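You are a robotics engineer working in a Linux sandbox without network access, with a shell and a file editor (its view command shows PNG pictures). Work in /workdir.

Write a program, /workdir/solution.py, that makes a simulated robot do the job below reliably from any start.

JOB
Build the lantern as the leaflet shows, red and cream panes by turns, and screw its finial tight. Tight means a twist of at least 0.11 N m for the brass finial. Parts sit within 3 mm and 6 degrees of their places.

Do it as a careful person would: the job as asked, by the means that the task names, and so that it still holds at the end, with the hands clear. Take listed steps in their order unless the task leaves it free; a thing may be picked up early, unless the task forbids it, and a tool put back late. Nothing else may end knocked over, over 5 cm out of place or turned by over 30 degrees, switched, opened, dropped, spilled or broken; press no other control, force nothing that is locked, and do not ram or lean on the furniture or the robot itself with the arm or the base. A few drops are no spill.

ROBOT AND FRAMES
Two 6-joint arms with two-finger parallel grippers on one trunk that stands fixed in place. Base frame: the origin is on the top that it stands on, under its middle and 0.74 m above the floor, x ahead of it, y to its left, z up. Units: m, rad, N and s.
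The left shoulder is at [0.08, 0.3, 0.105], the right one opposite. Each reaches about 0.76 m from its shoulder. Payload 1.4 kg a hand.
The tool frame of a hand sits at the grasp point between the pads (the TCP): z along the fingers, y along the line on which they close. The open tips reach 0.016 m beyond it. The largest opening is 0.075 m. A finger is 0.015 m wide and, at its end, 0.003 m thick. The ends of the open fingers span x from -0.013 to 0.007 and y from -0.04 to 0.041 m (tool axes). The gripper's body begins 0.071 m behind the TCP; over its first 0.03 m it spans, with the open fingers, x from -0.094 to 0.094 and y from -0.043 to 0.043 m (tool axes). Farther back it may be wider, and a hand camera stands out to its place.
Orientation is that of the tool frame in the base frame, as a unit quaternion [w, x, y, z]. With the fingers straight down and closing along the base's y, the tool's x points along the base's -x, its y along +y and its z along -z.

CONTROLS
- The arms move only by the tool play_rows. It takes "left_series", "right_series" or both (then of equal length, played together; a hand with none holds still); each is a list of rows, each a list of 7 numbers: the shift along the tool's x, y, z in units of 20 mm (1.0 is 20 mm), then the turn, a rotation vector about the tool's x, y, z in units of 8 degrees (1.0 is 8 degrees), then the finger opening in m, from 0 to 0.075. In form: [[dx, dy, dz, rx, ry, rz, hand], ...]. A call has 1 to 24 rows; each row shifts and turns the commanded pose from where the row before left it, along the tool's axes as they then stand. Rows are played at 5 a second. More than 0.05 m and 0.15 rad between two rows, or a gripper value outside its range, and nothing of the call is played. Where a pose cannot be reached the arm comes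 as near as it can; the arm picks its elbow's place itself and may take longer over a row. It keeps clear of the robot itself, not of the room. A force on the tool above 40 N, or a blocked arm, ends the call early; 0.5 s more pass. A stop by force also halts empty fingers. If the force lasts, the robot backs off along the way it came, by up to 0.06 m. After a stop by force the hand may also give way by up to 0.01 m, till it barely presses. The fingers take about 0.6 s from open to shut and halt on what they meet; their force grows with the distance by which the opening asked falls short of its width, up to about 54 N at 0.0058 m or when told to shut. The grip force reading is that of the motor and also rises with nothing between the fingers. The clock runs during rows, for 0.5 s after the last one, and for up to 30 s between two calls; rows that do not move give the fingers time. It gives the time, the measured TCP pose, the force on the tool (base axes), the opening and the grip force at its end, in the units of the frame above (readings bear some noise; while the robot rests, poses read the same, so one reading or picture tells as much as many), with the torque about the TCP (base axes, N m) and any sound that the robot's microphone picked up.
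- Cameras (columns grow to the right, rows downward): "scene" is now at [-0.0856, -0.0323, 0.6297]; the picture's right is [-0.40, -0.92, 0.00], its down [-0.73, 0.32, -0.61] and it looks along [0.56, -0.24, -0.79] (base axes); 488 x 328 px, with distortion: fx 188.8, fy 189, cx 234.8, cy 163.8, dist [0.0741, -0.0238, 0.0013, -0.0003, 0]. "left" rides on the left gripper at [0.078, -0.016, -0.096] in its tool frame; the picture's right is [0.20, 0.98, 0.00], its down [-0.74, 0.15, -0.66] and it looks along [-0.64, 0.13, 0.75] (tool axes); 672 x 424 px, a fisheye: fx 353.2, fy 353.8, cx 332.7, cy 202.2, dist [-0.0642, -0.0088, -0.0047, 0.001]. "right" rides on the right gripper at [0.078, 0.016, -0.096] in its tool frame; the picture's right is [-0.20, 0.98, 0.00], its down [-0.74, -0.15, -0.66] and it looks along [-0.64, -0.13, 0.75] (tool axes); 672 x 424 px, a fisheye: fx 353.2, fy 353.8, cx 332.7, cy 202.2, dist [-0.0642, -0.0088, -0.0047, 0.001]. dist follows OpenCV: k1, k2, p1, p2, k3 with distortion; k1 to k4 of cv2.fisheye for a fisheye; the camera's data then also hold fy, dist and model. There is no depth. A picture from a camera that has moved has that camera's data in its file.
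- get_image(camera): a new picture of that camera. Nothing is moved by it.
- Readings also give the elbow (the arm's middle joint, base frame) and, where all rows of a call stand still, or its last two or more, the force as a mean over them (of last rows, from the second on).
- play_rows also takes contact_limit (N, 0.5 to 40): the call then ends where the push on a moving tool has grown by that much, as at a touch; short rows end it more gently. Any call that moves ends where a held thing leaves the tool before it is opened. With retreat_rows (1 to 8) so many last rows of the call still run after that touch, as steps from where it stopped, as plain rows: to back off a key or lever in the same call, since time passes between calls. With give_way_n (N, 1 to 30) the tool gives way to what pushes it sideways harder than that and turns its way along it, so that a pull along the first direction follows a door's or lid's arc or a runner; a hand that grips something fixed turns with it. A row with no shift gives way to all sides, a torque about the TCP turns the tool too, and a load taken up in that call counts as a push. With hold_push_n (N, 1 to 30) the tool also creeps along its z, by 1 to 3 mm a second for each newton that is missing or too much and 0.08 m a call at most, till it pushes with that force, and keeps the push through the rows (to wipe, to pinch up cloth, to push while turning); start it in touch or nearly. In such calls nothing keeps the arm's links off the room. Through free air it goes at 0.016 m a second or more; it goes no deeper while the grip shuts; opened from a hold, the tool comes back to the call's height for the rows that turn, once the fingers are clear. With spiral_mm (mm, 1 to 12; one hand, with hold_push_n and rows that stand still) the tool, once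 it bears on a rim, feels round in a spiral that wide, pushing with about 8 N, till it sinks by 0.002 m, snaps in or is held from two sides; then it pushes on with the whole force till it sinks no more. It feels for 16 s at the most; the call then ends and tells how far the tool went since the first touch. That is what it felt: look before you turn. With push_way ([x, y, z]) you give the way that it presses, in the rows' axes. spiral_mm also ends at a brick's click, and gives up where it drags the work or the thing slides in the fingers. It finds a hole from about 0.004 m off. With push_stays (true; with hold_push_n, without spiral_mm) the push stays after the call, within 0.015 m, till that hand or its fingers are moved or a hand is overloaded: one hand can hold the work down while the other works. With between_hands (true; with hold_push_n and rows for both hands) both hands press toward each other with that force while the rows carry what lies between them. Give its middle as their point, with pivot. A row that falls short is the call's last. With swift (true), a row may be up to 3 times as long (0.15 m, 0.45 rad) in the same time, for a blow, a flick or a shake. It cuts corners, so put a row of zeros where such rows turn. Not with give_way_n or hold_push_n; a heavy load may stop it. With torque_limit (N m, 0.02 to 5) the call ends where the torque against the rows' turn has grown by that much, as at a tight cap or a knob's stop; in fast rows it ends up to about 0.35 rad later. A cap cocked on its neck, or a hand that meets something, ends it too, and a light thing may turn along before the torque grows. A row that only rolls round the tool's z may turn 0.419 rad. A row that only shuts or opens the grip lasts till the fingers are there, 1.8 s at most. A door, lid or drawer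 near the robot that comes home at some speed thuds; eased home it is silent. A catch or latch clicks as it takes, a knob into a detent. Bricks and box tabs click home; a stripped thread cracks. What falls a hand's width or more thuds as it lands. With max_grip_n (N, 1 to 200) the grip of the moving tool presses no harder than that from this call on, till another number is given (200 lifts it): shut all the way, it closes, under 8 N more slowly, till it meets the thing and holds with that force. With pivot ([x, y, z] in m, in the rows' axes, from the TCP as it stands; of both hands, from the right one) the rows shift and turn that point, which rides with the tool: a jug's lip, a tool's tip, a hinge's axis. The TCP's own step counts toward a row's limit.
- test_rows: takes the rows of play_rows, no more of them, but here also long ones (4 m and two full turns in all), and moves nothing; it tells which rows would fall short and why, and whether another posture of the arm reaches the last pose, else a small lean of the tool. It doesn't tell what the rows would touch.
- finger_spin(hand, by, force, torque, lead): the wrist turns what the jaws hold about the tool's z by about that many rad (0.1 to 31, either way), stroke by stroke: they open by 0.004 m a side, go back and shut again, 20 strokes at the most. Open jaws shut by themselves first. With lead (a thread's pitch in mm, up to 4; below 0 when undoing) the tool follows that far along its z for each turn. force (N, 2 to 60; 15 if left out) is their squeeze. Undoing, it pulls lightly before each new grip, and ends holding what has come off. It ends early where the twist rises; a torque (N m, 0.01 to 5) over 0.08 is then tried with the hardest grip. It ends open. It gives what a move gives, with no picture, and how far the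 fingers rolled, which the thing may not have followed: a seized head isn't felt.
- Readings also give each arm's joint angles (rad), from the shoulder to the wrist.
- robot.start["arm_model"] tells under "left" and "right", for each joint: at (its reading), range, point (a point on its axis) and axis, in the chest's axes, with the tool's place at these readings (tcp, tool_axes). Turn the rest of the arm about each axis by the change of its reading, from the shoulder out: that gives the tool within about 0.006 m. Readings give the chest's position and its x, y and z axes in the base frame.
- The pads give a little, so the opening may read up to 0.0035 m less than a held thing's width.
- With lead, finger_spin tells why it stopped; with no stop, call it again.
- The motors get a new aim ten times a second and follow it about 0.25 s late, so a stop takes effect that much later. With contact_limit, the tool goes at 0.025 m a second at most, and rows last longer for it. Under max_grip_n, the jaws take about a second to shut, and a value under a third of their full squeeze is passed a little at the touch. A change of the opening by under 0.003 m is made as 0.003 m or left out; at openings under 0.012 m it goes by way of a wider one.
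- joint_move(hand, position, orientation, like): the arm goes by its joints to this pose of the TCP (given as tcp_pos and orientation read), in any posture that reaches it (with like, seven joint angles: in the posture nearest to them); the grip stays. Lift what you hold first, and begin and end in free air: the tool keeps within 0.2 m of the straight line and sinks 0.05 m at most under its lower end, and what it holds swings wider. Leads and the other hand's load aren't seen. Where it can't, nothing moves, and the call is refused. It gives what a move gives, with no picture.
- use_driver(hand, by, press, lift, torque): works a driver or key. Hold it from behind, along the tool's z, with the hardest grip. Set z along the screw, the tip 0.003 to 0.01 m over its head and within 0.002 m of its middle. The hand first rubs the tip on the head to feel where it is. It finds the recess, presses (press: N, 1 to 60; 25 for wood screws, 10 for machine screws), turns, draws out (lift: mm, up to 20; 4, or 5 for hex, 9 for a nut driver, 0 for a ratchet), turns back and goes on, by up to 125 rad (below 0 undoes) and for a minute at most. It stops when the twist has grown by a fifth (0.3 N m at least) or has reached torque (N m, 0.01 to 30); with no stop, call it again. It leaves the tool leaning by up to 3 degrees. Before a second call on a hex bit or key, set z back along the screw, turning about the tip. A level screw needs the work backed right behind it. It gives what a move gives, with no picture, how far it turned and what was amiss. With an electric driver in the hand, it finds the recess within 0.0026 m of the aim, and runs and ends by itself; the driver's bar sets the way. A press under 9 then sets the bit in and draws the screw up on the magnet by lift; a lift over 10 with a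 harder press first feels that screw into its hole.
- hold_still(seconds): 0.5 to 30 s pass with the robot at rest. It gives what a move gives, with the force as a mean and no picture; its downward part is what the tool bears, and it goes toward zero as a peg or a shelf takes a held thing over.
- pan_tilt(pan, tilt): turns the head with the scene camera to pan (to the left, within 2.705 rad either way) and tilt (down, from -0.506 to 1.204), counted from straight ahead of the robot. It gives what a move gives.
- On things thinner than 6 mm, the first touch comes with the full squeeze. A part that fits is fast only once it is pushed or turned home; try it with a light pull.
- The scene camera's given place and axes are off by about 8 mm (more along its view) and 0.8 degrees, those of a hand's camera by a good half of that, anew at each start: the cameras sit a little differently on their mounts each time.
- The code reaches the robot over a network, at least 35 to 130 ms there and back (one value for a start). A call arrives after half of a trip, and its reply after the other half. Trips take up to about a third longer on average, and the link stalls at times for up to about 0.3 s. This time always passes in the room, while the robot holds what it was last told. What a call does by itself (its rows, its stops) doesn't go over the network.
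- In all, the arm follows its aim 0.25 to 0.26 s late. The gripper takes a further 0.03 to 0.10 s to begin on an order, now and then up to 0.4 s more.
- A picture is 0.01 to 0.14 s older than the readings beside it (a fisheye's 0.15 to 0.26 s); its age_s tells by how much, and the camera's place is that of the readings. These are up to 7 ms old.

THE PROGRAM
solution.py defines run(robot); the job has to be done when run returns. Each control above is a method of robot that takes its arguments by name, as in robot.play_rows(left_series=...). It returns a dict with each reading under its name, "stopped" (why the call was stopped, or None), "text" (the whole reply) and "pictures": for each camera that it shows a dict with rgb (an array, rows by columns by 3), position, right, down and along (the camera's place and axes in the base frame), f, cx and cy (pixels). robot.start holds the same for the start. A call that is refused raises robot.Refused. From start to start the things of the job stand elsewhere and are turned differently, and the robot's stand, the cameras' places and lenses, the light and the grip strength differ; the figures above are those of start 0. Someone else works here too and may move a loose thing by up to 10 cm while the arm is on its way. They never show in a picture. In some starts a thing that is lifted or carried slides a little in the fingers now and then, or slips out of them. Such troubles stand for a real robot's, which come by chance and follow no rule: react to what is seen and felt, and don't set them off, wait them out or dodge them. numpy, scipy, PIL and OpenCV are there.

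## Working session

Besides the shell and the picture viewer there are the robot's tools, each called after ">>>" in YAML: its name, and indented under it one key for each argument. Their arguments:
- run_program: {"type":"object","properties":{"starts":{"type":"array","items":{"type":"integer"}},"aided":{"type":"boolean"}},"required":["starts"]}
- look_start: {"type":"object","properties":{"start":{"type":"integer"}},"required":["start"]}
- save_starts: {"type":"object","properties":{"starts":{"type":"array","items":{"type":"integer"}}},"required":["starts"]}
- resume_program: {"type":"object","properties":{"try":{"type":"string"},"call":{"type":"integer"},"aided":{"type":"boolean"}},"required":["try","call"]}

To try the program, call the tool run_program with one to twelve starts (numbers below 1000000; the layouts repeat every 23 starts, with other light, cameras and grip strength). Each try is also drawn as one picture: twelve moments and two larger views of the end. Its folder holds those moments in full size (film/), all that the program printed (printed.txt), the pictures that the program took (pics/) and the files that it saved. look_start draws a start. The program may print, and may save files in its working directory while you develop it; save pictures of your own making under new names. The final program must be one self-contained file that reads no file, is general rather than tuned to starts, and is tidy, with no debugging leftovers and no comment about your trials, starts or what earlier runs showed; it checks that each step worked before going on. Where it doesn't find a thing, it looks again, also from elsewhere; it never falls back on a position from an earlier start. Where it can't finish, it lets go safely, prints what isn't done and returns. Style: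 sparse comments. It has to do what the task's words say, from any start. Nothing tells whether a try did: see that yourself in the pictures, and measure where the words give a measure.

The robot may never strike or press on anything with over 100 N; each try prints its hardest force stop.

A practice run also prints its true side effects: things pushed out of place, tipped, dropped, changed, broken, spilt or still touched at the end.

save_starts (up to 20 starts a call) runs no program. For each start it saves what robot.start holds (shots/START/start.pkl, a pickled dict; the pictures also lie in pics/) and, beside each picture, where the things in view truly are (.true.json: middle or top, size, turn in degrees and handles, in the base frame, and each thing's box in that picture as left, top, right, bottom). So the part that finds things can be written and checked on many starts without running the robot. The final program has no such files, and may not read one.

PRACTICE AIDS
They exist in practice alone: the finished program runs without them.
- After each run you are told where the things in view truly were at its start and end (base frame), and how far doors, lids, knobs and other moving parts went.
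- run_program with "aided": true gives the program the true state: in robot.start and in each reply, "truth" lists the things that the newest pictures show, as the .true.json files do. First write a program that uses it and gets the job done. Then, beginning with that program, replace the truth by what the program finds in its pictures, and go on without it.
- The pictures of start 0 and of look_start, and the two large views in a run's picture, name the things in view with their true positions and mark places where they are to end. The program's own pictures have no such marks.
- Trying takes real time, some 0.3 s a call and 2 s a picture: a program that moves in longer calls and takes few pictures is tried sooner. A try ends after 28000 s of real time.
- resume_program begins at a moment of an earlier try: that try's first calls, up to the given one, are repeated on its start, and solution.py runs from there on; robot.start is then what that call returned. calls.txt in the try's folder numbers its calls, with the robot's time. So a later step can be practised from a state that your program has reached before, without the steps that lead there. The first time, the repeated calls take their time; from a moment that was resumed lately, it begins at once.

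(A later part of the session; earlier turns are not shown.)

```bash
cd /workdir; awk '/TAKE pane/{f=1} f' runs/057_start49/trace.txt | grep -v "^  \(lantern\|rack\|roof\|locate \(base\|roof\|finial\)\)" | cut -c1-250
```

```text
TAKE pane [ 217.3 -383.1] tilt 15 h 0.114 w 5 lean 0 t422 c306
  taken  0.0042 54.8
 PUT t444 c319
! DROP at row 5 of 24
   [put pane 453.5]
  DONE the pane is not where it was no truth
! Lost('the pane is not where it was') t455 c323 < work:2662 build_frame:2485 <lambda>:2919 fill:2423 install:2404 put:2300 bring:2916 _dbring:2905 bring:2243 travel:1651 check_grip:1658
! truth [('red', [0.21, -0.279, 0.026], -77.0, 90)]
* regain t455 c324
  scour pane 68 80
   refine 13 [ 201.2 -280.7   26.2] -> [ 201.2 -280.5   26. ] lean 90.3 0.80
   refine 13 [ 201.2 -280.5   26. ] -> [ 201.2 -280.5   26. ] lean 90.3 0.80
  locate pane  [  2.8  21.8 -13.  -90.8   8.1  -7.8] None true-est [ 1.7  0.1 -0.1] tilt 90/90.3
TAKE pane [ 263.8 -384.3] tilt 15 h 0.114 w 5 lean 0 t495 c353
  taken  0.0042 54.5
 PUT t540 c365
! DROP at row 6 of 24
   [put pane 553.4]
  DONE the hand was stopped on its way no truth
! Trouble('the hand was stopped on its way') t555 c369 < work:2662 build_frame:2485 <lambda>:2919 fill:2423 install:2404 put:2300 bring:2916 _dbring:2905 bring:2243 travel:1652
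! truth [('red', [0.21, -0.279, 0.026], -77.0, 90)]
* regain t555 c370
 PUT t632 c396
   foot 94 3.0
!  SLID 94
! square t646 c399
  lower [ 94.9   7.5 114.9] -> [ 95.4   5.6 113.8] False F 3.9 t656 c405
   foot 95 -4.2
   foot 96 0.8
  squared  [-0.5  0.  -1.2  0.  -0.8  0. ] t675 c418
   foot 97 1.0
  lower [-1.  -0.9 16.5] -> [-0.5  0.2 12.3] False F 3.8 t697 c443
  lower [-1.8 -0.6 17.1] -> [-0.3 -0.3  7.8] True F 0.0 t707 c456
  lower [-0.9 -0.5  0.2] -> [-1.1 -0.5 -0.3] False F 2.6 t712 c460
  DONE  true-est [ 1.5 -2.4  0.4] tilt 1/0.1
TAKE pane [ 308.4 -383.8] tilt 15 h 0.114 w 5 lean 0 t725 c466
  taken  0.0042 55.0
 PUT t747 c477
! DROP at row 7 of 24
   [put pane 753.6]
  DONE the hand was stopped on its way no truth
! Trouble('the hand was stopped on its way') t756 c481 < work:2662 build_frame:2485 <lambda>:2919 fill:2423 install:2404 put:2300 bring:2916 _dbring:2905 bring:2243 travel:1652
! truth [('red', [0.21, -0.279, 0.026], -77.0, 90)]
* regain t756 c482
 PUT t840 c512
   foot 114 -0.5
  DONE something is in the hand's way true-est [ 24.4 -25.2  -9.9] tilt 1/0.1
! Trouble("something is in the hand's way") t859 c521 < work:2662 build_frame:2485 <lambda>:2919 fill:2423 install:2404 put:2306 tap:2273 aim:2264 steer:964
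! truth [('red', [0.227, -0.276, 0.003], 28.0, 90), ('red', [0.365, -0.282, 0.073], 22.0, 1)]
* regain t859 c522
 PUT t940 c552
! square t940 c552
  lower [-43.4 -88.8 126.7] -> [-43.5 -89.5 126.6] False F 2.9 t954 c560
   foot 128 -15.2
   foot 129 0.3
  squared  [-0.6 -0.   0.3 -0.  -0.   0. ] t971 c570
   foot 130 0.3
  lower [-0.2 -1.  16. ] -> [-0.  -0.6 11.8] False F 3.2 t986 c586
  lower [ 0.4  0.  15.7] -> [ 0.4  1.1 11.6] False F 3.3 t995 c597
  lower [-1.  -0.5 16.2] -> [-0.7  1.3 11.1] False F 3.3 t1003 c607
  lower [ 0.1 -1.8 16. ] -> [-0.  -2.  11.3] False F 3.3 t1010 c616
  lower [-1.1 -2.5 17.2] -> [-1.1 -0.8  9.5] False F 2.8 t1018 c625
   foot 132 0.3
  lower [-0.3  0.1 17.2] -> [ 0.2  2.1 10.2] False F 3.1 t1036 c645
  lower [ 1.  -1.3 16.7] -> [ 1.7 -0.8 11.4] False F 2.9 t1044 c654
  lower [-0.  -2.7 16.9] -> [ 0.2 -1.8 11.5] False F 2.5 t1051 c663
  lower [-1.1  0.9 17.6] -> [-0.8  2.1 10.2] False F 3.4 t1058 c672
  lower [ 0.7  1.  16. ] -> [ 1.8  2.2 11.2] False F 2.5 t1066 c681
! square t1069 c683
  lower [-69.9 -26.  113.8] -> [-70.6 -27.7  95.3] False F 3.7 t1078 c693
   foot 134 0.3
   foot 135 -0.2
  squared  [-0.4 -0.  -0.  -0.  -0.  -0. ] t1098 c707
   foot 136 -0.2
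  lower [-0.4 -1.4 17.2] -> [-0.1 -0.1  5.9] True F -1.2 t1110 c721
  lower [ 0.1 -0.5 -1. ] -> [-0.2 -0.3 -2.1] False F 3.8 t1116 c727
  DONE  true-est [-1.   1.8  0.1] tilt 2/0.1
! Trouble("the hand can't get at the pane") t1130 c733 < work:2662 build_frame:2485 <lambda>:2919 fill:2423 install:2403 fetch:2363 restand:2353
! truth [('red', [0.227, -0.276, 0.003], 28.0, 90)]
* regain t1130 c734
! not straight [ 301.8 -270.    19.5] [-0.08 -0.09] 140
   refine 13 [ 296.9 -275.2   92.1] -> [ 296.2 -275.6   92.9] lean 6.8 0.63
TAKE post [ 300.9 -268.4] tilt 10 h 0.133 w 13 lean 7 t1170 c762
  see 153 [ 0.8  1.7 -0.1  1.  -0.5 -0. ] 0.45/114 true-est [ 0.5  0.2 -0.4] tilt 7/7.4
  see 154 [ 0.6 -0.5 -0.5 -0.5  0.1  0. ] 0.45/113 true-est [0.1 0.7 0.2] tilt 7/7.0
  held 155 slid 13.7 [ 2.5  0.2 12.4  0.  -2.4 -0.1] 0.53/90 used true-est [-4.  -2.2 12.7] tilt 7/9.3
  taken  0.0117 41.9
 PUT t1189 c771
  held 156 slid 12.8 [ -4.1   0.  -10.9  -0.1   3.1   0.1] 0.69/106 used true-est [-1.2 -0.6  1.7] tilt 3/2.9
  held 157 slid 0.4 [ 0. -0. -0.  0.  0.  0.] 0.72/106 kept true-est [-0.9 -0.3  1.2] tilt 0/0.2
  held 158 slid 0.2 [ 0. -0. -0.  0.  0.  0.] 0.54/100 kept true-est [-1.2 -0.7  1. ] tilt 0/0.2
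  lower [-0.2 -1.4 15.4] -> [ 0.1 -0.2 10.8] False F 2.8 t1206 c785
  lower [-0.3 -1.2 16.6] -> [0.2 0.3 7.1] False F 3.3 t1215 c796
  lower [-0.8  0.8 16.2] -> [-0.4  2.6  9.8] False F 2.6 t1222 c805
  lower [-0.2 -3.2 16.3] -> [ 0.3 -1.2 10.7] False F 3.2 t1230 c814
  lower [ 0.8  0.9 15.5] -> [1.3 2.6 9.7] False F 2.5 t1236 c822
  held 159 slid 0.3 [ 0. -0. -0.  0.  0.  0.] 0.77/106 kept true-est [ 0.1 -0.   1.4] tilt 0/0.2
  held 160 slid 0.5 [ 0. -0. -0.  0.  0.  0.] 0.53/99 kept true-est [-0.6  0.   1.1] tilt 1/0.6
  lower [-1.1 -2.4 15. ] -> [0.1 0.1 5.9] True F -0.7 t1252 c839
  lower [-0.4  0.6 -1.4] -> [-0.1  0.4 -2. ] False F 2.5 t1257 c843
  DONE  true-est [-0.3 -0.7 -0.1] tilt 0/0.1
! Trouble("the hand can't get at the pane") t1263 c848 < work:2662 build_frame:2485 <lambda>:2919 fill:2423 install:2403 fetch:2363 restand:2353
! truth [('red', [0.227, -0.276, 0.003], 28.0, 90)]
* regain t1263 c849
! Trouble("the hand can't get at the pane") t1304 c878 < work:2662 build_frame:2485 <lambda>:2919 fill:2423 install:2403 fetch:2363 restand:2353
! GIVE UP [(array([ 214.5, -345.1,   26.4]), False)]
! truth [('red', [0.227, -0.276, 0.003], 28.0, 90)]
* regain t1304 c879
TAKE pane [ 353.7 -384.4] tilt 15 h 0.114 w 5 lean 0 t1348 c908
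  taken  0.0042 54.7
 PUT t1367 c920
! DROP at row 6 of 24
   [put pane 1374.4]
  DONE the hand was stopped on its way no truth
! Trouble('the hand was stopped on its way') t1376 c924 < work:2662 build_frame:2485 <lambda>:2919 fill:2423 install:2404 put:2300 bring:2916 _dbring:2905 bring:2243 travel:1652
! truth [('red', [0.227, -0.276, 0.003], 28.0, 90)]
* regain t1376 c925
 PUT t1470 c955
   foot 204 None
!  SLID 204
! square t1486 c959
  lower [147.5 -28.1 125. ] -> [147.2 -29.4 124.4] False F 3.4 t1506 c965
   foot 205 -3.5
   foot 206 -0.7
  squared  [ 0.4 -0.   0.7 -0.   0.2  0. ] t1525 c976
   foot 207 None
!  SLID 207
! square t1543 c979
  lower [147.4 -30.4 115. ] -> [147.1 -32.5  99.1] False F 4.0 t1572 c997
   foot 208 0.3
   foot 209 0.0
  squared  [ 0.7 -0.   0.7 -0.   0.1  0. ] t1588 c1007
   foot 210 None
!  SLID 210
  lower [ 1.2 -0.9 16.5] -> [ 0.5 -0.4 12.8] False F 2.7 t1622 c1028
  lower [ 0.6 -0.3 17.4] -> [-0.7 -0.3  5.8] True F -1.0 t1631 c1039
  lower [-1.  -0.  -0.1] -> [-1.2 -0.4 -0.7] False F 3.5 t1636 c1043
  DONE  true-est [ 0.6  0.8 -0.1] tilt 1/0.2
TAKE pane [ 399.3 -384.8] tilt 15 h 0.114 w 5 lean 0 t1649 c1049
  taken  0.0042 55.1
 PUT t1663 c1058
! DROP at row 7 of 24
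   [put pane 1673.8]
  DONE the hand was stopped on its way true-est [-38.7 -50.1   0.3] tilt 0/0.2
! Trouble('the hand was stopped on its way') t1676 c1062 < work:2662 build_frame:2485 <lambda>:2919 fill:2423 install:2404 put:2300 bring:2916 _dbring:2905 bring:2243 travel:1652
! truth [('red', [0.227, -0.276, 0.003], 28.0, 90), ('red', [0.344, -0.258, 0.084], 22.0, 4)]
* regain t1676 c1063
 PUT t1760 c1094
   [put pane 1770.7] heard: thud stopped in row 24 (right hand): the held thing left the tool; the commanded pose is now the measured one
  DONE the pane is not where it was true-est [-38.2 -49.9  -0.5] tilt 0/0.1
! Lost('the pane is not where it was') t1773 c1097 < work:2662 build_frame:2485 <lambda>:2919 fill:2423 install:2404 put:2300 bring:2916 _dbring:2905 bring:2243 travel:1651 check_grip:1658
! truth [('red', [0.227, -0.276, 0.003], 28.0, 90), ('cre', [0.445, -0.145, 0.003], 56.0, 90), ('red', [0.344, -0.258, 0.084], 22.0, 4)]
* regain t1773 c1098
! not straight [ 378.  -171.1   20.8] [-0.17  0.08] 229
   refine 13 [ 367.6 -166.3   92.7] -> [ 366.4 -167.7   94.3] lean 11.9 0.60
! not straight [ 368.7 -242.5   20.5] [-0.14  0.12] 229
   refine 13 [ 360.  -235.1   92.4] -> [ 358.1 -235.3   93.7] lean 11.2 0.58
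! not straight [ 302.2 -270.1   20.6] [-0.13  0.1 ] 229
  scour post 229 241
   refine 13 [ 226.  -323.     6.5] -> [ 228.  -321.    10.9] lean 89.7 0.71
   refine 13 [ 217.  -326.    21.5] -> [ 228.  -321.1   10.8] lean 89.8 0.73
   refine 13 [ 235.  -317.    21.5] -> [ 228.2 -320.9   10.6] lean 90.3 0.75
   refine 16 [ 228.2 -320.9   10.6] -> [ 227.3 -320.4   11.2] lean 89.7 0.78
  locate post  [  62.5 -151.6    0.7  -83.8   68.8   87.2] None true-est [ 2.4 -0.9 -0.1] tilt 90/89.7
  scour pane 229 241
   refine 13 [ 217.  -278.     2.5] -> [ 218.5 -277.5    2. ] lean 90.0 0.68
   refine 13 [ 205.  -251.     2.5] -> [ 211.1 -263.2    2.4] lean 89.6 0.37
   refine 13 [ 214.  -278.    17.5] -> [ 218.7 -277.5    1.8] lean 89.6 0.66
   refine 13 [ 223.  -296.    17.5] -> [ 218.8 -277.4    1.8] lean 89.8 0.63
   refine 13 [ 223.1 -274.8   20.2] -> [ 218.7 -277.4    2.1] lean 90.0 0.67
   refine 13 [ 549.2 -351.    47.6] -> [ 561.1 -346.5    3.4] lean 90.1 0.36
   refine 14 [ 218.5 -277.5    2. ] -> [ 218.4 -277.5    1.5] lean 89.5 0.61
  locate pane  [-94.9 278.  -29.6  30.2  82.6  -9.3] None true-est [ 1.2 -0.8  1.6] tilt 90/89.5
TAKE post [ 380.5 -173. ] tilt 10 h 0.133 w 13 lean 12 t1886 c1135
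  see 246 [-0.9  1.8 -0.   0.2  0.7 -0. ] 0.71/116 true-est [-0.8 -0.5 -0.2] tilt 11/11.4
  see 247 [-0.3 -1.4  0.1 -0.3  0.  -0. ] 0.65/116 true-est [ 0.1 -0.  -0.2] tilt 11/11.3
  held 248 slid 0.4 [-0.8  0.4 -0.1  0.   0.4 -0. ] 0.59/107 used true-est [-0.9 -2.  -0.4] tilt 11/11.1
  taken  0.0117 41.6
 PUT t1906 c1146
  held 249 slid 0.3 [ 0. -0.  0.  0.  0.  0.] 0.78/107 kept true-est [-0.9  1.   1.9] tilt 0/0.2
  held 250 slid 0.3 [ 0. -0.  0.  0.  0.  0.] 0.63/107 kept true-est [-0.4  0.8  0.7] tilt 1/0.3
  lower [ 0.1 -0.5 16.9] -> [0.1 0.9 6. ] True F -0.7 t1923 c1159
  lower [-0.3  0.5  0.1] -> [-0.1  0.6 -1.3] False F 3.1 t1928 c1163
  DONE  true-est [-0.1  0.3 -0.3] tilt 0/0.3
TAKE post [ 368.1 -245.3] tilt 10 h 0.133 w 13 lean 11 t1934 c1168
  see 252 [-1.9  0.1 -0.3 -1.2  0.6 -0. ] 0.56/80 true-est [1.8 0.4 0.5] tilt 11/10.2
  see 253 [ 1.  -0.9 -0.3 -0.2  0.   0. ] 0.66/80 true-est [2.  1.6 0.7] tilt 11/10.1
  held 254 slid 0.6 [-0.3  0.3  0.3  0.2 -0.1 -0. ] 0.24/91 used true-est [ 0.5 -0.5  1. ] tilt 10/10.2
  taken  0.0117 41.6
 PUT t1950 c1178
  held 255 slid 0.6 [ 0. -0.  0.  0.  0.  0.] 0.73/107 kept true-est [-0.5  0.8 -0.1] tilt 0/0.5
  held 256 slid 1.2 [ 0. -0.  0.  0.  0.  0.] 0.61/67 kept true-est [ 0.5  1.3 -0.1] tilt 0/0.3
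  lower [-0.5 -1.8 17. ] -> [ 0.4 -0.6  6.8] True F -0.5 t1970 c1193
  lower [-1.1  0.2  0.1] -> [-0.7  0.2 -1. ] False F 4.1 t1975 c1197
  DONE  true-est [ 0.3  0.3 -0. ] tilt 0/0.2
! Trouble("the hand can't get at the post") t1981 c1202 < work:2662 build_frame:2483 <lambda>:2919 fill:2423 install:2403 fetch:2363 restand:2353
! GIVE UP [(array([ 248.8, -336.1,    0.9]), False)]
! truth [('red', [0.227, -0.276, 0.003], 28.0, 90), ('cre', [0.445, -0.145, 0.003], 56.0, 90), ('red', [0.344, -0.258, 0.084], 22.0, 4)]
* regain t1981 c1203
! Trouble("the hand can't get at the post") t2022 c1231 < work:2662 build_frame:2483 <lambda>:2919 fill:2423 install:2403 fetch:2363 restand:2353
! truth [('red', [0.227, -0.276, 0.003], 28.0, 90), ('cre', [0.445, -0.145, 0.003], 56.0, 90), ('red', [0.344, -0.258, 0.084], 22.0, 4)]
* regain t2022 c1232
! Trouble("the hand can't get at the post") t2068 c1261 < work:2662 build_frame:2483 <lambda>:2919 fill:2423 install:2403 fetch:2363 restand:2353
! truth [('red', [0.227, -0.276, 0.003], 28.0, 90), ('cre', [0.445, -0.145, 0.003], 56.0, 90), ('red', [0.344, -0.258, 0.084], 22.0, 4)]
* regain t2068 c1262
! Trouble("the hand can't get at the post") t2113 c1290 < work:2662 build_frame:2483 <lambda>:2919 fill:2423 install:2403 fetch:2363 restand:2353
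! GIVE UP []
base [0.319, -0.197] 82.0 | po3 [ 60 -64 -81] 90 | pa2 [ 57 -24 -81] 90 | po4 [0 0 0] 0 | pa2 [ 0 -1  0] 0 | po5 [-1  0  0] 0 | pa1 [0 1 0] 0 | po2 [0 0 0] 0 | pa5 [ 56 -67 -81] 90 | po1 [1 1 0] 0 | pa3 [4 0 0] 4 | po0 [0 1 0] 0 | pa3 [159  54 -15] 0
```

```bash
cd /workdir; ls; ls src dev tools; wc -l src/*; cat tools/build.sh; cat src/d_arm.py
```

```text
__pycache__
dev
pics
runs
shots
solution.py
src
src_040
src_041
src_043
src_047
src_050
src_052
src_056
start0
tools
view
dev:
drop.py
e1.py
e10.py
e2.py
e3.py
e4.py
e5.py
e6.py
e7.py
e8.py
e9.py
fin.py
hooks.py
lib0.py
lib1.py
p1.py
p10.py
p11.py
p12.py
p13.py
p14.py
p15.py
p16.py
p17.py
p18.py
p19.py
p2.py
p20.py
p21.py
p22.py
p23.py
p3.py
p4.py
p5.py
p6.py
p7.py
p8.py
p9.py
trace.py

src:
a_geom.py
b_vision.py
c_models.py
d_arm.py
e_find.py
f_plan.py
g_work.py
h_hand.py
i_build.py
j_finial.py
k_job.py
z_run.py

tools:
brief.py
build.sh
bundle.py
cam.py
core.py
crop.py
ed.py
ends.py
fake.py
feas.py
fitbase0.py
fits.py
held.py
kin.py
lf.py
logm.py
mont.py
off.py
panes.py
patt.py
patt2.py
pe.py
pm.py
pm2.py
reach.py
rec.py
rect.py
replay.py
slant.py
slant2.py
slides.py
st.py
stray1.py
stray2.py
surv.py
sweep.py
t1.py
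t10.py
t11.py
t12.py
t13.py
t14.py
t15.py
t16.py
t17.py
t18.py
t19.py
t2.py
t20.py
t21.py
t22.py
t23.py
t24.py
t25.py
t26.py
t27.py
t28.py
t3.py
t30.py
t31.py
t32.py
t33.py
t34.py
t35.py
t36.py
t4.py
t5.py
t6.py
t7.py
t8.py
t9.py
topv.py
unused.py
wb.py
wb2.py
wb3.py
wb4.py
   170 src/a_geom.py
   382 src/b_vision.py
   212 src/c_models.py
   264 src/d_arm.py
   344 src/e_find.py
   161 src/f_plan.py
   287 src/g_work.py
   181 src/h_hand.py
   489 src/i_build.py
   133 src/j_finial.py
    81 src/k_job.py
     7 src/z_run.py
  2711 total
#!/bin/bash
cd /workdir
if [ -z "$1" ]; then cat src/[a-z]_*.py > solution.py; else cat src/[a-y]_*.py dev/hooks.py "${@/#/dev/}" > solution.py; fi
python3 -m py_compile solution.py


# ---------------------------------------------------------------- the arm

class Trouble(Exception):
    """A step did not come off."""


CAMERA = {"right": pose((0.0783, 0.0162, -0.0965), rot([-0.5155, -0.632, 1.6894])),
          "left": pose((0.0783, -0.0162, -0.0965), rot([-0.5994, -0.4882, 1.3036]))}

# What differs from the readings, with its usual value and its spread.
OFFSETS, MOUNT, STAND, BACKLASH, SAG = slice(0, 6), slice(6, 12), slice(12, 15), slice(15, 21), slice(21, 25)
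USUAL = np.r_[np.zeros(15), np.array([0.12, 0.05, 0.02, 0.05, 0.07, 0.12, 1.3, -1.4, 4.7, 3.8]) * DEG]
SPREAD = np.r_[0.05 * DEG, [2.5 * DEG] * 5, [5 * MM] * 3, [0.7 * DEG] * 3, 2 * MM, [1.2 * DEG] * 2,
               [0.06 * DEG] * 6, [0.8 * DEG] * 4]
STIFFNESS = np.array([80.0, 80.0, 80.0, 10.0, 10.0, 10.0])
SHAKE = np.r_[[0.6 * MM] * 3, [0.14 * DEG] * 3]
OPEN = 0.075


def jacobian(side, q, point=None):
    t, points, axes = chain(side, q)
    return np.vstack([np.cross(axes, (t[:3, 3] if point is None else point) - points).T, axes.T])


def leeway(q):
    """How far motor angles stay within their ranges; a stretched elbow leaves the wrist less pitch."""
    bend = max(q[2] - 14 * DEG, 0.1)
    return min((q - JOINT_RANGE[:, 0]).min(), (JOINT_RANGE[:, 1] - q).min(), JOINT_RANGE[3, 1] - 0.028 / bend - q[3])


class Arm:
    """One arm, with the difference between its motors' readings and its true pose."""

    def __init__(self, robot, side):
        self.robot, self.side = robot, side
        self.errors, self.origin, self.doubt = USUAL.copy(), np.eye(4), 0.04
        self.slack = np.zeros(6)
        self.q = None
        self.read(robot.start)
        self.aim = None
        self.opening, self.load, self.gains = OPEN, 0.0, np.ones(3)

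    def read(self, reply):
        get = lambda name: np.array(reply[f"{self.side}_{name}"], float)
        self.pass_through(get("joint angles")[[0, 1, 3, 4, 5, 6]])
        self.reply = reply
        self.force, self.width = get("contact_force"), float(get("gripper_width"))

    def pass_through(self, q):
        if self.q is not None:
            self.slack = np.clip(self.slack - (q - self.q) / (0.15 * DEG), -1, 1)
        self.q = q

    def links(self, q, slack=0.0, errors=None, levers=None):
        errors = self.errors if errors is None else errors
        levers = jacobian(self.side, q)[2] if levers is None else levers
        return q + errors[OFFSETS] + errors[BACKLASH] * slack - np.r_[0, errors[SAG], 0] * levers

    def stand(self, errors=None):
        z, roll, pitch = (self.errors if errors is None else errors)[STAND]
        return self.origin @ pose(Z * z, rot([roll, pitch, 0.0]))

    def tool_at(self, q, slack=0.0, errors=None, levers=None):
        return self.stand(errors) @ forward(self.side, self.links(q, slack, errors, levers))

    def mount(self, errors=None):
        return nudged(CAMERA[self.side], (self.errors if errors is None else errors)[MOUNT])

    @property
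    def tool(self):
        return self.tool_at(self.q, self.slack)

    def motors(self, tool):
        """Motor angles for a true tool pose, and how far they stay within their ranges."""
        links, room = inverse(self.side, inv(self.stand()) @ tool)
        q = 2 * links - self.links(links)
        return q, min(room + 0.1, leeway(q))

    def bulk(self):
        """Boxes around the arm's links and its hand."""
        t, p, _ = chain(self.side, self.links(self.q))
        t, p, spread = self.stand() @ t, apply(self.stand(), p), self.width / 2 + 0.027
        boxes = [((-0.094, -0.045, -0.2), (0.102, 0.045, -0.06), t),
                 ((-0.094, -spread, -0.06), (0.007, spread, -0.03), t),
                 ((-0.05, 0.011 - spread, -0.03), (0.007, spread - 0.011, 0.016), t)]
        boxes += [((-0.048, -0.048, -0.04), (0.048, 0.048, length(b - a) + 0.04), pose(a, rot(swing(Z, b - a))))
                  for a, b in zip(p[1:], p[2:5])]
        return [box_solid(np.subtract(low, self.doubt), np.add(high, self.doubt), t) for low, high, t in boxes]

    def picture(self, margin=4):
        pic = Picture(self.robot.get_image(camera=self.side)["pictures"][self.side])
        pic.q, pic.slack, pic.width = self.q, self.slack, self.width
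        pic.balance(self.gains)
        self.place(pic, margin)
        return pic

    def place(self, pic, margin=4):
        pic.tool = self.tool_at(pic.q, pic.slack)
        pic.pose = pic.tool @ self.mount()
        blind_out_hand(pic, pic.tool, pic.width, margin)

    def friction(self, q):
        """How far each command lies from its joint at ease, and how far beyond that it must go to move it."""
        levers = jacobian(self.side, q)[2]
        return (levers * (np.array([0, 0.5, 0.9, 0, 3.7, 0]) * DEG + self.load / STIFFNESS),
                np.maximum([0.36, 0.35, 0.95, 0.8, 0.66, 0.8], np.abs(levers) * [0, 3.7, 0, 7.5, 0, 0]) * DEG)

    def sync(self):
        """Makes the commanded pose known again."""
        q = np.clip(self.q + self.friction(self.q)[0], JOINT_RANGE[:, 0] + 0.01, JOINT_RANGE[:, 1] - 0.01)
        t = forward(self.side, q)
        x, y, z, w = Rotation.from_matrix(t[:3, :3]).as_quat()
        self.read(self.robot.joint_move(hand=self.side, position=t[:3, 3].tolist(), orientation=[w, x, y, z],
                                        like=np.insert(q, 2, 0.0).tolist()))
        self.aim = q

    def play(self, aims, pace=1.0, rest=3, **options):
        """Leads the command through motor angles, in rows as long as the pace allows."""
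        if self.aim is None:
            self.sync()
        rows, q, last = [], self.aim, forward(self.side, self.aim)
        for aim in aims:
            aim = np.clip(aim, JOINT_RANGE[:, 0] + 0.002, JOINT_RANGE[:, 1] - 0.002)
            marks = [forward(self.side, q + (aim - q) * k / 4) for k in range(5)]
            steps = np.array([gap(a, b) for a, b in zip(marks, marks[1:])]) * 4
            count = int(np.ceil(max(np.linalg.norm(steps[:, :3], axis=1).max() / 0.04,
                                    np.linalg.norm(steps[:, 3:], axis=1).max() / 0.135, 1e-6) / pace))
            for k in range(count):
                t = forward(self.side, q + (aim - q) * (k + 1) / count)
                d = gap(last, t)
                rows.append([*(d[:3] / 0.02), *(d[3:] / (8 * DEG)), self.opening])
                last = t
            q = aim
        rows += [[0.0] * 6 + [self.opening]] * rest
        self.aim = q
        for k in range(0, len(rows), 24):
            series = {f"{self.side}_series": [[float(v) for v in row] for row in rows[k:k + 24]]}
            self.read(self.robot.play_rows(**series, **options))
            if self.reply["stopped"] or "out of reach" in self.reply["text"]:
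                self.aim = None
                return False
        return True

    def lead(self, path):
        """Commands that make the sticky joints follow motor angles."""
        aims, last, side = [], self.q, np.zeros(6)
        for q in path:
            moves = np.abs(q - last) > 0.08 * DEG
            side = np.where(moves, np.sign(q - last), side)
            last = np.where(moves, q, last)
            ease, band = self.friction(q)
            aims.append(q + ease + side * band)
        return aims

    def follow(self, path, pace=1.0, **options):
        if self.aim is None:
            self.sync()
        aims = self.lead(path)
        for q in path[:-1]:
            self.pass_through(q)
        return self.play(aims, pace, **options)

    def slide(self, tool, step=0.01, **options):
        """Goes to a tool pose in a straight line."""
        return self.follow([self.motors(t)[0] for t in between(self.tool, tool, step)], **options)

    def inch(self, step):
        """Urges some joints on by a little, and leaves the others at ease."""
        if self.aim is None:
            self.sync()
        ease, band = self.friction(self.q)
        way = np.sign(step)
        lag = np.maximum((self.aim - self.q - ease) * way, 0.72 * band)
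        return self.play([self.q + ease + way * (lag + 0.05 * DEG) + 0.7 * step], rest=0)

    def settle(self, tool, near=0.25 * DEG, tries=8):
        """Brings each joint near its angle for a tool pose."""
        goal = inverse(self.side, inv(self.stand()) @ tool)[0]
        for _ in range(tries):
            miss = goal - self.links(self.q, self.slack)
            miss[np.abs(miss) < near * np.array([0.6, 1.4, 1.6, 1, 1, 1])] = 0
            if not miss.any() or not self.inch(miss):
                return

    def arc(self, place):
        """The way that the shoulder alone moves a place, for each metre of height."""
        way = jacobian(self.side, self.q, place)[:3, 1]
        return way / min(way[2], -0.08) * [1, 1, 0] + Z

    def steer(self, tip, goal, near, tries=14):
        """Brings a point of the tool near a goal: across the fingers, along them, and in height."""
        across = unit(self.tool[:3, 1] * [1, 1, 0])
        axes = np.array([across, np.cross(Z, across)])
        axes = np.vstack([axes - np.outer(axes @ self.arc(goal), Z), Z]) / np.asarray(near)[:, None]
        joints, last, before = [0, 1, 3], 0.0, self.tool
        for _ in range(tries):
            if length(gap(before, self.tool)[3:]) > 2.8 * DEG:
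                raise Trouble("something is in the hand's way")
            place = apply(self.tool, tip)
            miss = axes @ (goal - place)
            if max(length(miss[:2]), abs(miss[2])) < 1:
                return True
            levers = axes @ jacobian(self.side, self.q, place)[:3]
            if last * np.linalg.solve(levers[:, joints], miss)[2] < 0:
                joints[2] = 5 - joints[2]
            wanted = np.linalg.solve(levers[:, joints], miss)
            step = np.zeros(6)
            step[joints] = wanted * (np.linalg.norm(levers[:, joints] * wanted, axis=0) > 0.55)
            last = step[joints[2]] or last
            if not self.inch(step):
                break
        return False

    def lower(self, tip, height):
        """Lets a point of the tool down lightly by the shoulder alone; false where something bears it first."""
        stalls = 0
        while apply(self.tool, tip)[2] > height:
            before = apply(self.tool, tip)[2]
            ease, band = self.friction(self.q)
            ease[1] += 1.45 * band[1] + (0.15 + 0.2 * stalls) * DEG
            moved = self.play([self.q + ease], rest=0) and before - apply(self.tool, tip)[2] > 0.0004
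            stalls = 0 if moved else stalls + 1
            if stalls == 4 or stalls >= 2 and self.force[2] > 2.2:
                return False
        return True

    def relax(self):
        self.play([self.q + self.friction(self.q)[0]], rest=0)

    def grip(self, opening, **options):
        self.opening = opening
        self.play([], **options)
        return self.width


def between(a, b, step):
    d = gap(a, b)
    count = int(np.ceil(max(length(d[:3]), 0.15 * length(d[3:]), 1e-6) / step))
    return [nudged(a, d * (k + 1) / count) for k in range(count)]


def calibrate(arm, sightings, fingers):
    """Fits the arm's errors to lists of (picture, fit), one for each thing that lies flat on the table."""
    sights = [(k, p, jacobian(arm.side, p.q)[2], inv(p.pose) @ same_turn(f.pose, seen[0][1].pose),
               np.linalg.inv(np.linalg.cholesky(np.linalg.inv(f.info / 4 + np.eye(6)) + np.diag(SHAKE ** 2))))
              for k, seen in enumerate(sightings) for p, f in seen]
    count = len(USUAL)

    def misses(x):
        errors, places = x[:count], [flat(*v) for v in x[count:].reshape(-1, 3)]
        mount = arm.mount(errors)
        rows = [weight @ gap(inv(arm.tool_at(p.q, p.slack, errors, levers) @ mount) @ places[k], seen)
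                for k, p, levers, seen, weight in sights]
        rows = [r / (1 + r @ r / 16) ** 0.25 for r in rows]
        rows += [gap(mount, seen) / np.r_[[1.0 * MM] * 3, [0.6 * DEG] * 3] for seen in fingers]
        return np.concatenate(rows + [(errors - USUAL) / SPREAD])

    places = [np.r_[seen[0][1].pose[:2, 3], heading(seen[0][1].pose[:3, 0])] for seen in sightings]
    x = least_squares(misses, np.concatenate([arm.errors] + places), ftol=1e-3,
                      x_scale=np.r_[SPREAD, np.full(3 * len(places), 0.02)]).x
    arm.errors, arm.doubt = x[:count], 0.0
    return [flat(*v) for v in x[count:].reshape(-1, 3)]
```

```bash
cd /workdir; cat src/f_plan.py; cat src/k_job.py src/z_run.py
```

```text
# ---------------------------------------------------------------- keeping clear

@functools.lru_cache(64)
def hand_balls(opening):
    """Balls (x, y, z, radius) that outline the hand, in the tool's axes."""
    rows = []
    for s in (-1, 1):
        c = finger_corners(opening, s)
        for i in range(len(c)):
            count = 2 + int((FINGER_BACK - FINGER[i, 1]) / 0.014)
            rows += [strung(c[i, 0], c[i, 2], count), strung(c[i, 1], c[i, 3], count)]
            if i:
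                rows += [strung(c[i - 1, k], c[i, k], n)[1:-1] for k, n in enumerate((3, 3, 6, 3))]
    rows += [strung((-0.084, y, -0.074), (0.002, y, -0.074), 5, 0.012) for y in np.linspace(-0.04, 0.04, 5)]
    rows += [strung((-0.01, 0, -0.1), (0.07, 0.016, -0.1), 5, 0.007), [[0.083, 0.016, -0.1, 0.019]],
             strung((-0.044, 0, -0.11), (-0.044, 0, -0.17), 3, 0.038)]
    return np.vstack(rows)


def beside(balls, a, b):
    """The least distance of balls from a line between two points."""
    t = np.clip((balls[:, :3] - a) @ (b - a) / length(b - a) ** 2, 0, 1)
    return float((np.linalg.norm(balls[:, :3] - a - np.outer(t, b - a), axis=1) - balls[:, 3]).min())


class Room:
    """Convex solids on the table, and what the hand carries."""

    def __init__(self, arm, solids, load=None, opening=None):
        self.arm, self.stand, self.load = arm, arm.stand(), load
        self.stacks = {count: np.float32(np.vstack([s for s in solids if len(s) == count]) * [1, 1, 1, -1])
                       for count in set(map(len, solids))}
        self.balls = hand_balls(round(arm.opening if opening is None else opening, 3)) * [1, SIGN[arm.side], 1, 1]
        if load is not None:
            self.balls = np.vstack([self.balls, load])

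    def gaps(self, balls, table=True):
        points = np.ones((4, len(balls)), np.float32)
        points[:3] = balls[:, :3].T
        gaps = [(planes @ points).reshape(-1, count, len(balls)).max(1).min(0) for count, planes in self.stacks.items()]
        return np.min(gaps + [points[2]] * table, 0) - balls[:, 3]

    def clearance(self, q):
        t, p, _ = chain(self.arm.side, self.arm.links(q))
        hand = moved_balls(self.balls, self.stand @ t)
        p = apply(self.stand, p)
        limbs = [strung(p[1], p[2], 8, 0.034)[2:], strung(p[2], p[3], 8, 0.036), strung(p[3], p[4], 3, 0.04)]
        own = min(beside(hand, p[1], p[2]), beside(hand, p[0] * [1, 1, 0], p[0] + 0.02 * Z)) - 0.046
        return min(float(self.gaps(np.vstack([hand] + limbs)).min()), own, length(p[4] - p[1]) - 0.125)

    def route(self, start, goal, margin):
        """Motor angles that lead from start to goal, or None."""
        ends = [(q, min(self.clearance(q), margin) - 0.002) for q in (start, goal)]

        def free(a, b):
            t, span = 0.0, apart(a, b)
            while t < 1:
                q = a + (b - a) * t
                spare = self.clearance(q) - min([margin] + [c + 0.12 * apart(q, e) for e, c in ends])
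                if spare < 0:
                    return False
                t += max(spare, 0.008) / (span + 1e-9)
            return True

        if free(start, goal):
            return [goal]
        rng = np.random.default_rng(0)
        path = self.explore(start, goal, free, rng)
        if path and self.load is not None:
            paths = [path] + [self.explore(start, goal, free, rng, rise) for rise in (0.2, 0.4)]
            path = min((self.lowered(p, free, rng, 200) for p in paths if p), key=lambda p: p[0])[1]
            path = self.lowered(path, free, rng, 600)[1]
        return path and path[1:]

    def explore(self, start, goal, free, rng, rise=1.0):
        trees = [[(start, None)], [(goal, None)]]
        for n in range(1200):
            q = self.sample(rng, start, goal, min(1.0, 0.3 + n / 100), rise)
            if q is None:
                continue
            joined = []
            for tree in trees:
                near = sorted(tree, key=lambda node: apart(node[0], q))[:3]
                parent = next((node for node in near if free(node[0], q)), None)
                if parent is not None:
                    tree.append((q, parent))
                    joined.append(tree[-1])
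            if len(joined) == 2:
                return shortened(lineage(joined[0])[::-1] + lineage(joined[1])[1:], free)
        return None

    def lowered(self, path, free, rng, tries):
        """Bends a path so that the load keeps low and near the straight way; gives its cost too."""
        def carried(q):
            return apply(self.arm.tool_at(q), self.load[:, :3].mean(0))

        def toll(q):
            return 1 + beside(np.r_[carried(q), 0][None], *ends) / 0.02 + (0.04 / max(self.clearance(q), MM)) ** 2

        def cost(qs, tolls):
            return sum((apart(a, b) * (s + t)) ** 2 for a, b, s, t in zip(qs, qs[1:], tolls, tolls[1:]))

        path, ends = list(path), (carried(path[0]), carried(path[-1]) + MM)
        while len(path) < 8:
            k = np.argmax([apart(a, b) for a, b in zip(path, path[1:])])
            path.insert(k + 1, (path[k] + path[k + 1]) / 2)
        tolls = [toll(q) for q in path]
        for k in rng.integers(1, len(path) - 1, tries):
            a, old, b = path[k - 1:k + 2]
            q = old + rng.uniform() ** 2 * (0.5 * (a + b) - old + rng.normal(0, 0.12, 6))
            near = [tolls[k - 1], toll(q), tolls[k + 1]]
            better = cost([a, q, b], near) < cost([a, old, b], tolls[k - 1:k + 2])
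            if better and leeway(q) > 0.03 and free(a, q) and free(q, b):
                path[k], tolls[k] = q, near[1]
        return cost(path, tolls), path

    def sample(self, rng, start, goal, wide, rise):
        t = self.arm.tool_at(start + (goal - start) * np.clip(rng.uniform(-0.4, 1.4), 0, 1))
        p = t[:3, 3] + wide * np.r_[rng.normal(0, 0.07, 2), rise * rng.uniform(-0.02, 0.2)]
        t = pose(p, rot(bearing(bearing_from(self.arm.side, p) - 90 * DEG) * rng.uniform(-5, 45) * DEG * wide * rise)
                 @ rot(Z * rng.normal(0, 0.6 * wide)) @ t[:3, :3])
        q, room = self.arm.motors(t)
        return q if room > 0.02 and self.clearance(q) > 0.004 else None


def apart(a, b):
    """At most how far any point of the hand moves between two sets of motor angles."""
    return length((a - b) * [0.5, 0.5, 0.5, 0.4, 0.35, 0.15])


def lineage(node):
    return [node[0]] + (lineage(node[1]) if node[1] is not None else [])


def shortened(path, free):
    for _ in range(2):
        path = [q for a, b in zip(path, path[1:]) for q in (a, (a + b) / 2)] + path[-1:]
        out, i = [path[0]], 0
        while i < len(path) - 1:
            i = next((k for k in range(len(path) - 1, i + 1, -1) if free(path[i], path[k])), i + 1)
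            out.append(path[i])
        path = out
    return path


def eased(arm, tool):
    """The tool pose, leaned as little as the joints need to get there."""
    axis = bearing(bearing_from(arm.side, tool[:3, 3]) - 90 * DEG)
    leaned = [turned(tool, axis * a * DEG, tool[:3, 3]) for a in (0, 2, -2, 4, -4, 6, -6, 8, 10, 12, 14, 16)]
    return next((t for t in leaned if arm.motors(t)[1] > 0.02), tool)


def views_of(arm, point, distances):
    """Tool poses from which the camera sees a point in the open part of its picture."""
    around = bearing_from(arm.side, point)
    ray = arm.mount()[:3, :3] @ unit([0, -0.22, 1])
    for yaw, tilt, out, distance in itertools.product(range(-100, 101, 20), (-20, -5, 10, 25), (0, 10, 20), distances):
        r = rot(bearing(around - 90 * DEG) * out * DEG) @ hand_axes(around + yaw * DEG, tilt * DEG)
        yield pose(point - r @ (arm.mount()[:3, 3] + ray * distance), r)


# ---------------------------------------------------------------- the whole job

class Job(Fitter):
    def __init__(self, robot):
        super().__init__(robot)
        self.mishaps = (Trouble, robot.Refused, ValueError, LookupError)
        self.surveyed = False

    def regain(self):
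        """After a mishap, lifts the hand and looks where the loose parts are now."""
        self.arm.sync()
        with contextlib.suppress(Lost):
            self.check_grip()
        self.lift_hand()
        if not self.steadied:
            self.withdraw_left()
        if not self.surveyed:
            return
        if self.held is None:
            self.open_to(OPEN)
        table = TableMap(self.look_round())
        self.check_grip()
        if self.held is not self.base:
            self.locate(self.base, table)
            if self.roof.host is None:
                self.check_posts(table.pics)
        for part in self.parts:
            movable = part in (self.roof, self.candle, self.finial) and part.host is None
            if part is not self.held and (movable or part.astray):
                self.locate(part, table)

    def work(self):
        """Takes the job up wherever it stands."""
        if not self.surveyed:
            self.survey()
            self.surveyed = True
        self.build_frame()
        self.fit_finial()

    def persevere(self, patience=6):
        """Works on through setbacks, until so many have come in a row with nothing gained."""
        most, setbacks = -1, 0
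        while setbacks < patience:
            try:
                if setbacks:
                    self.regain()
                else:
                    self.rise()
                return self.work()
            except self.mishaps as mishap:
                print(f"Setback: {mishap}.")
                setbacks = 1 if len(self.built()) > most else setbacks + 1
                most = max(most, len(self.built()))

    def stand_down(self):
        """Puts down what is still held, and takes both hands away."""
        with contextlib.suppress(*self.mishaps):
            self.check_grip()
            if self.held is not None:
                self.put_away()
        with contextlib.suppress(*self.mishaps):
            if self.held is not None:
                self.arm.lower(ORIGIN, 0.02)
                self.let_go(self.arm.tool @ self.in_hand)
        with contextlib.suppress(*self.mishaps):
            self.withdraw_left()
        with contextlib.suppress(*self.mishaps):
            if self.surveyed:
                aside = bearing_from("right", self.base.pose[:3, 3]) / DEG - 60
                self.travel(reaching("right", 0.22, aside, 0.22, 0, 19))

    def report(self):
        loose = collections.Counter(p.name for p in self.parts if p.host in (None, self.rack) and p is not self.base)
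        if self.tight:
            print("The lantern is built and its finial is tight.")
        elif self.surveyed:
            print("Not done:", *(f"{count} x {name} not fitted," for name, count in loose.items()), "finial not tight.")
        else:
            print("Not done: the parts were not all found, so nothing is built.")


def run(robot):
    job = Job(robot)
    job.persevere()
    job.stand_down()
    job.report()
```

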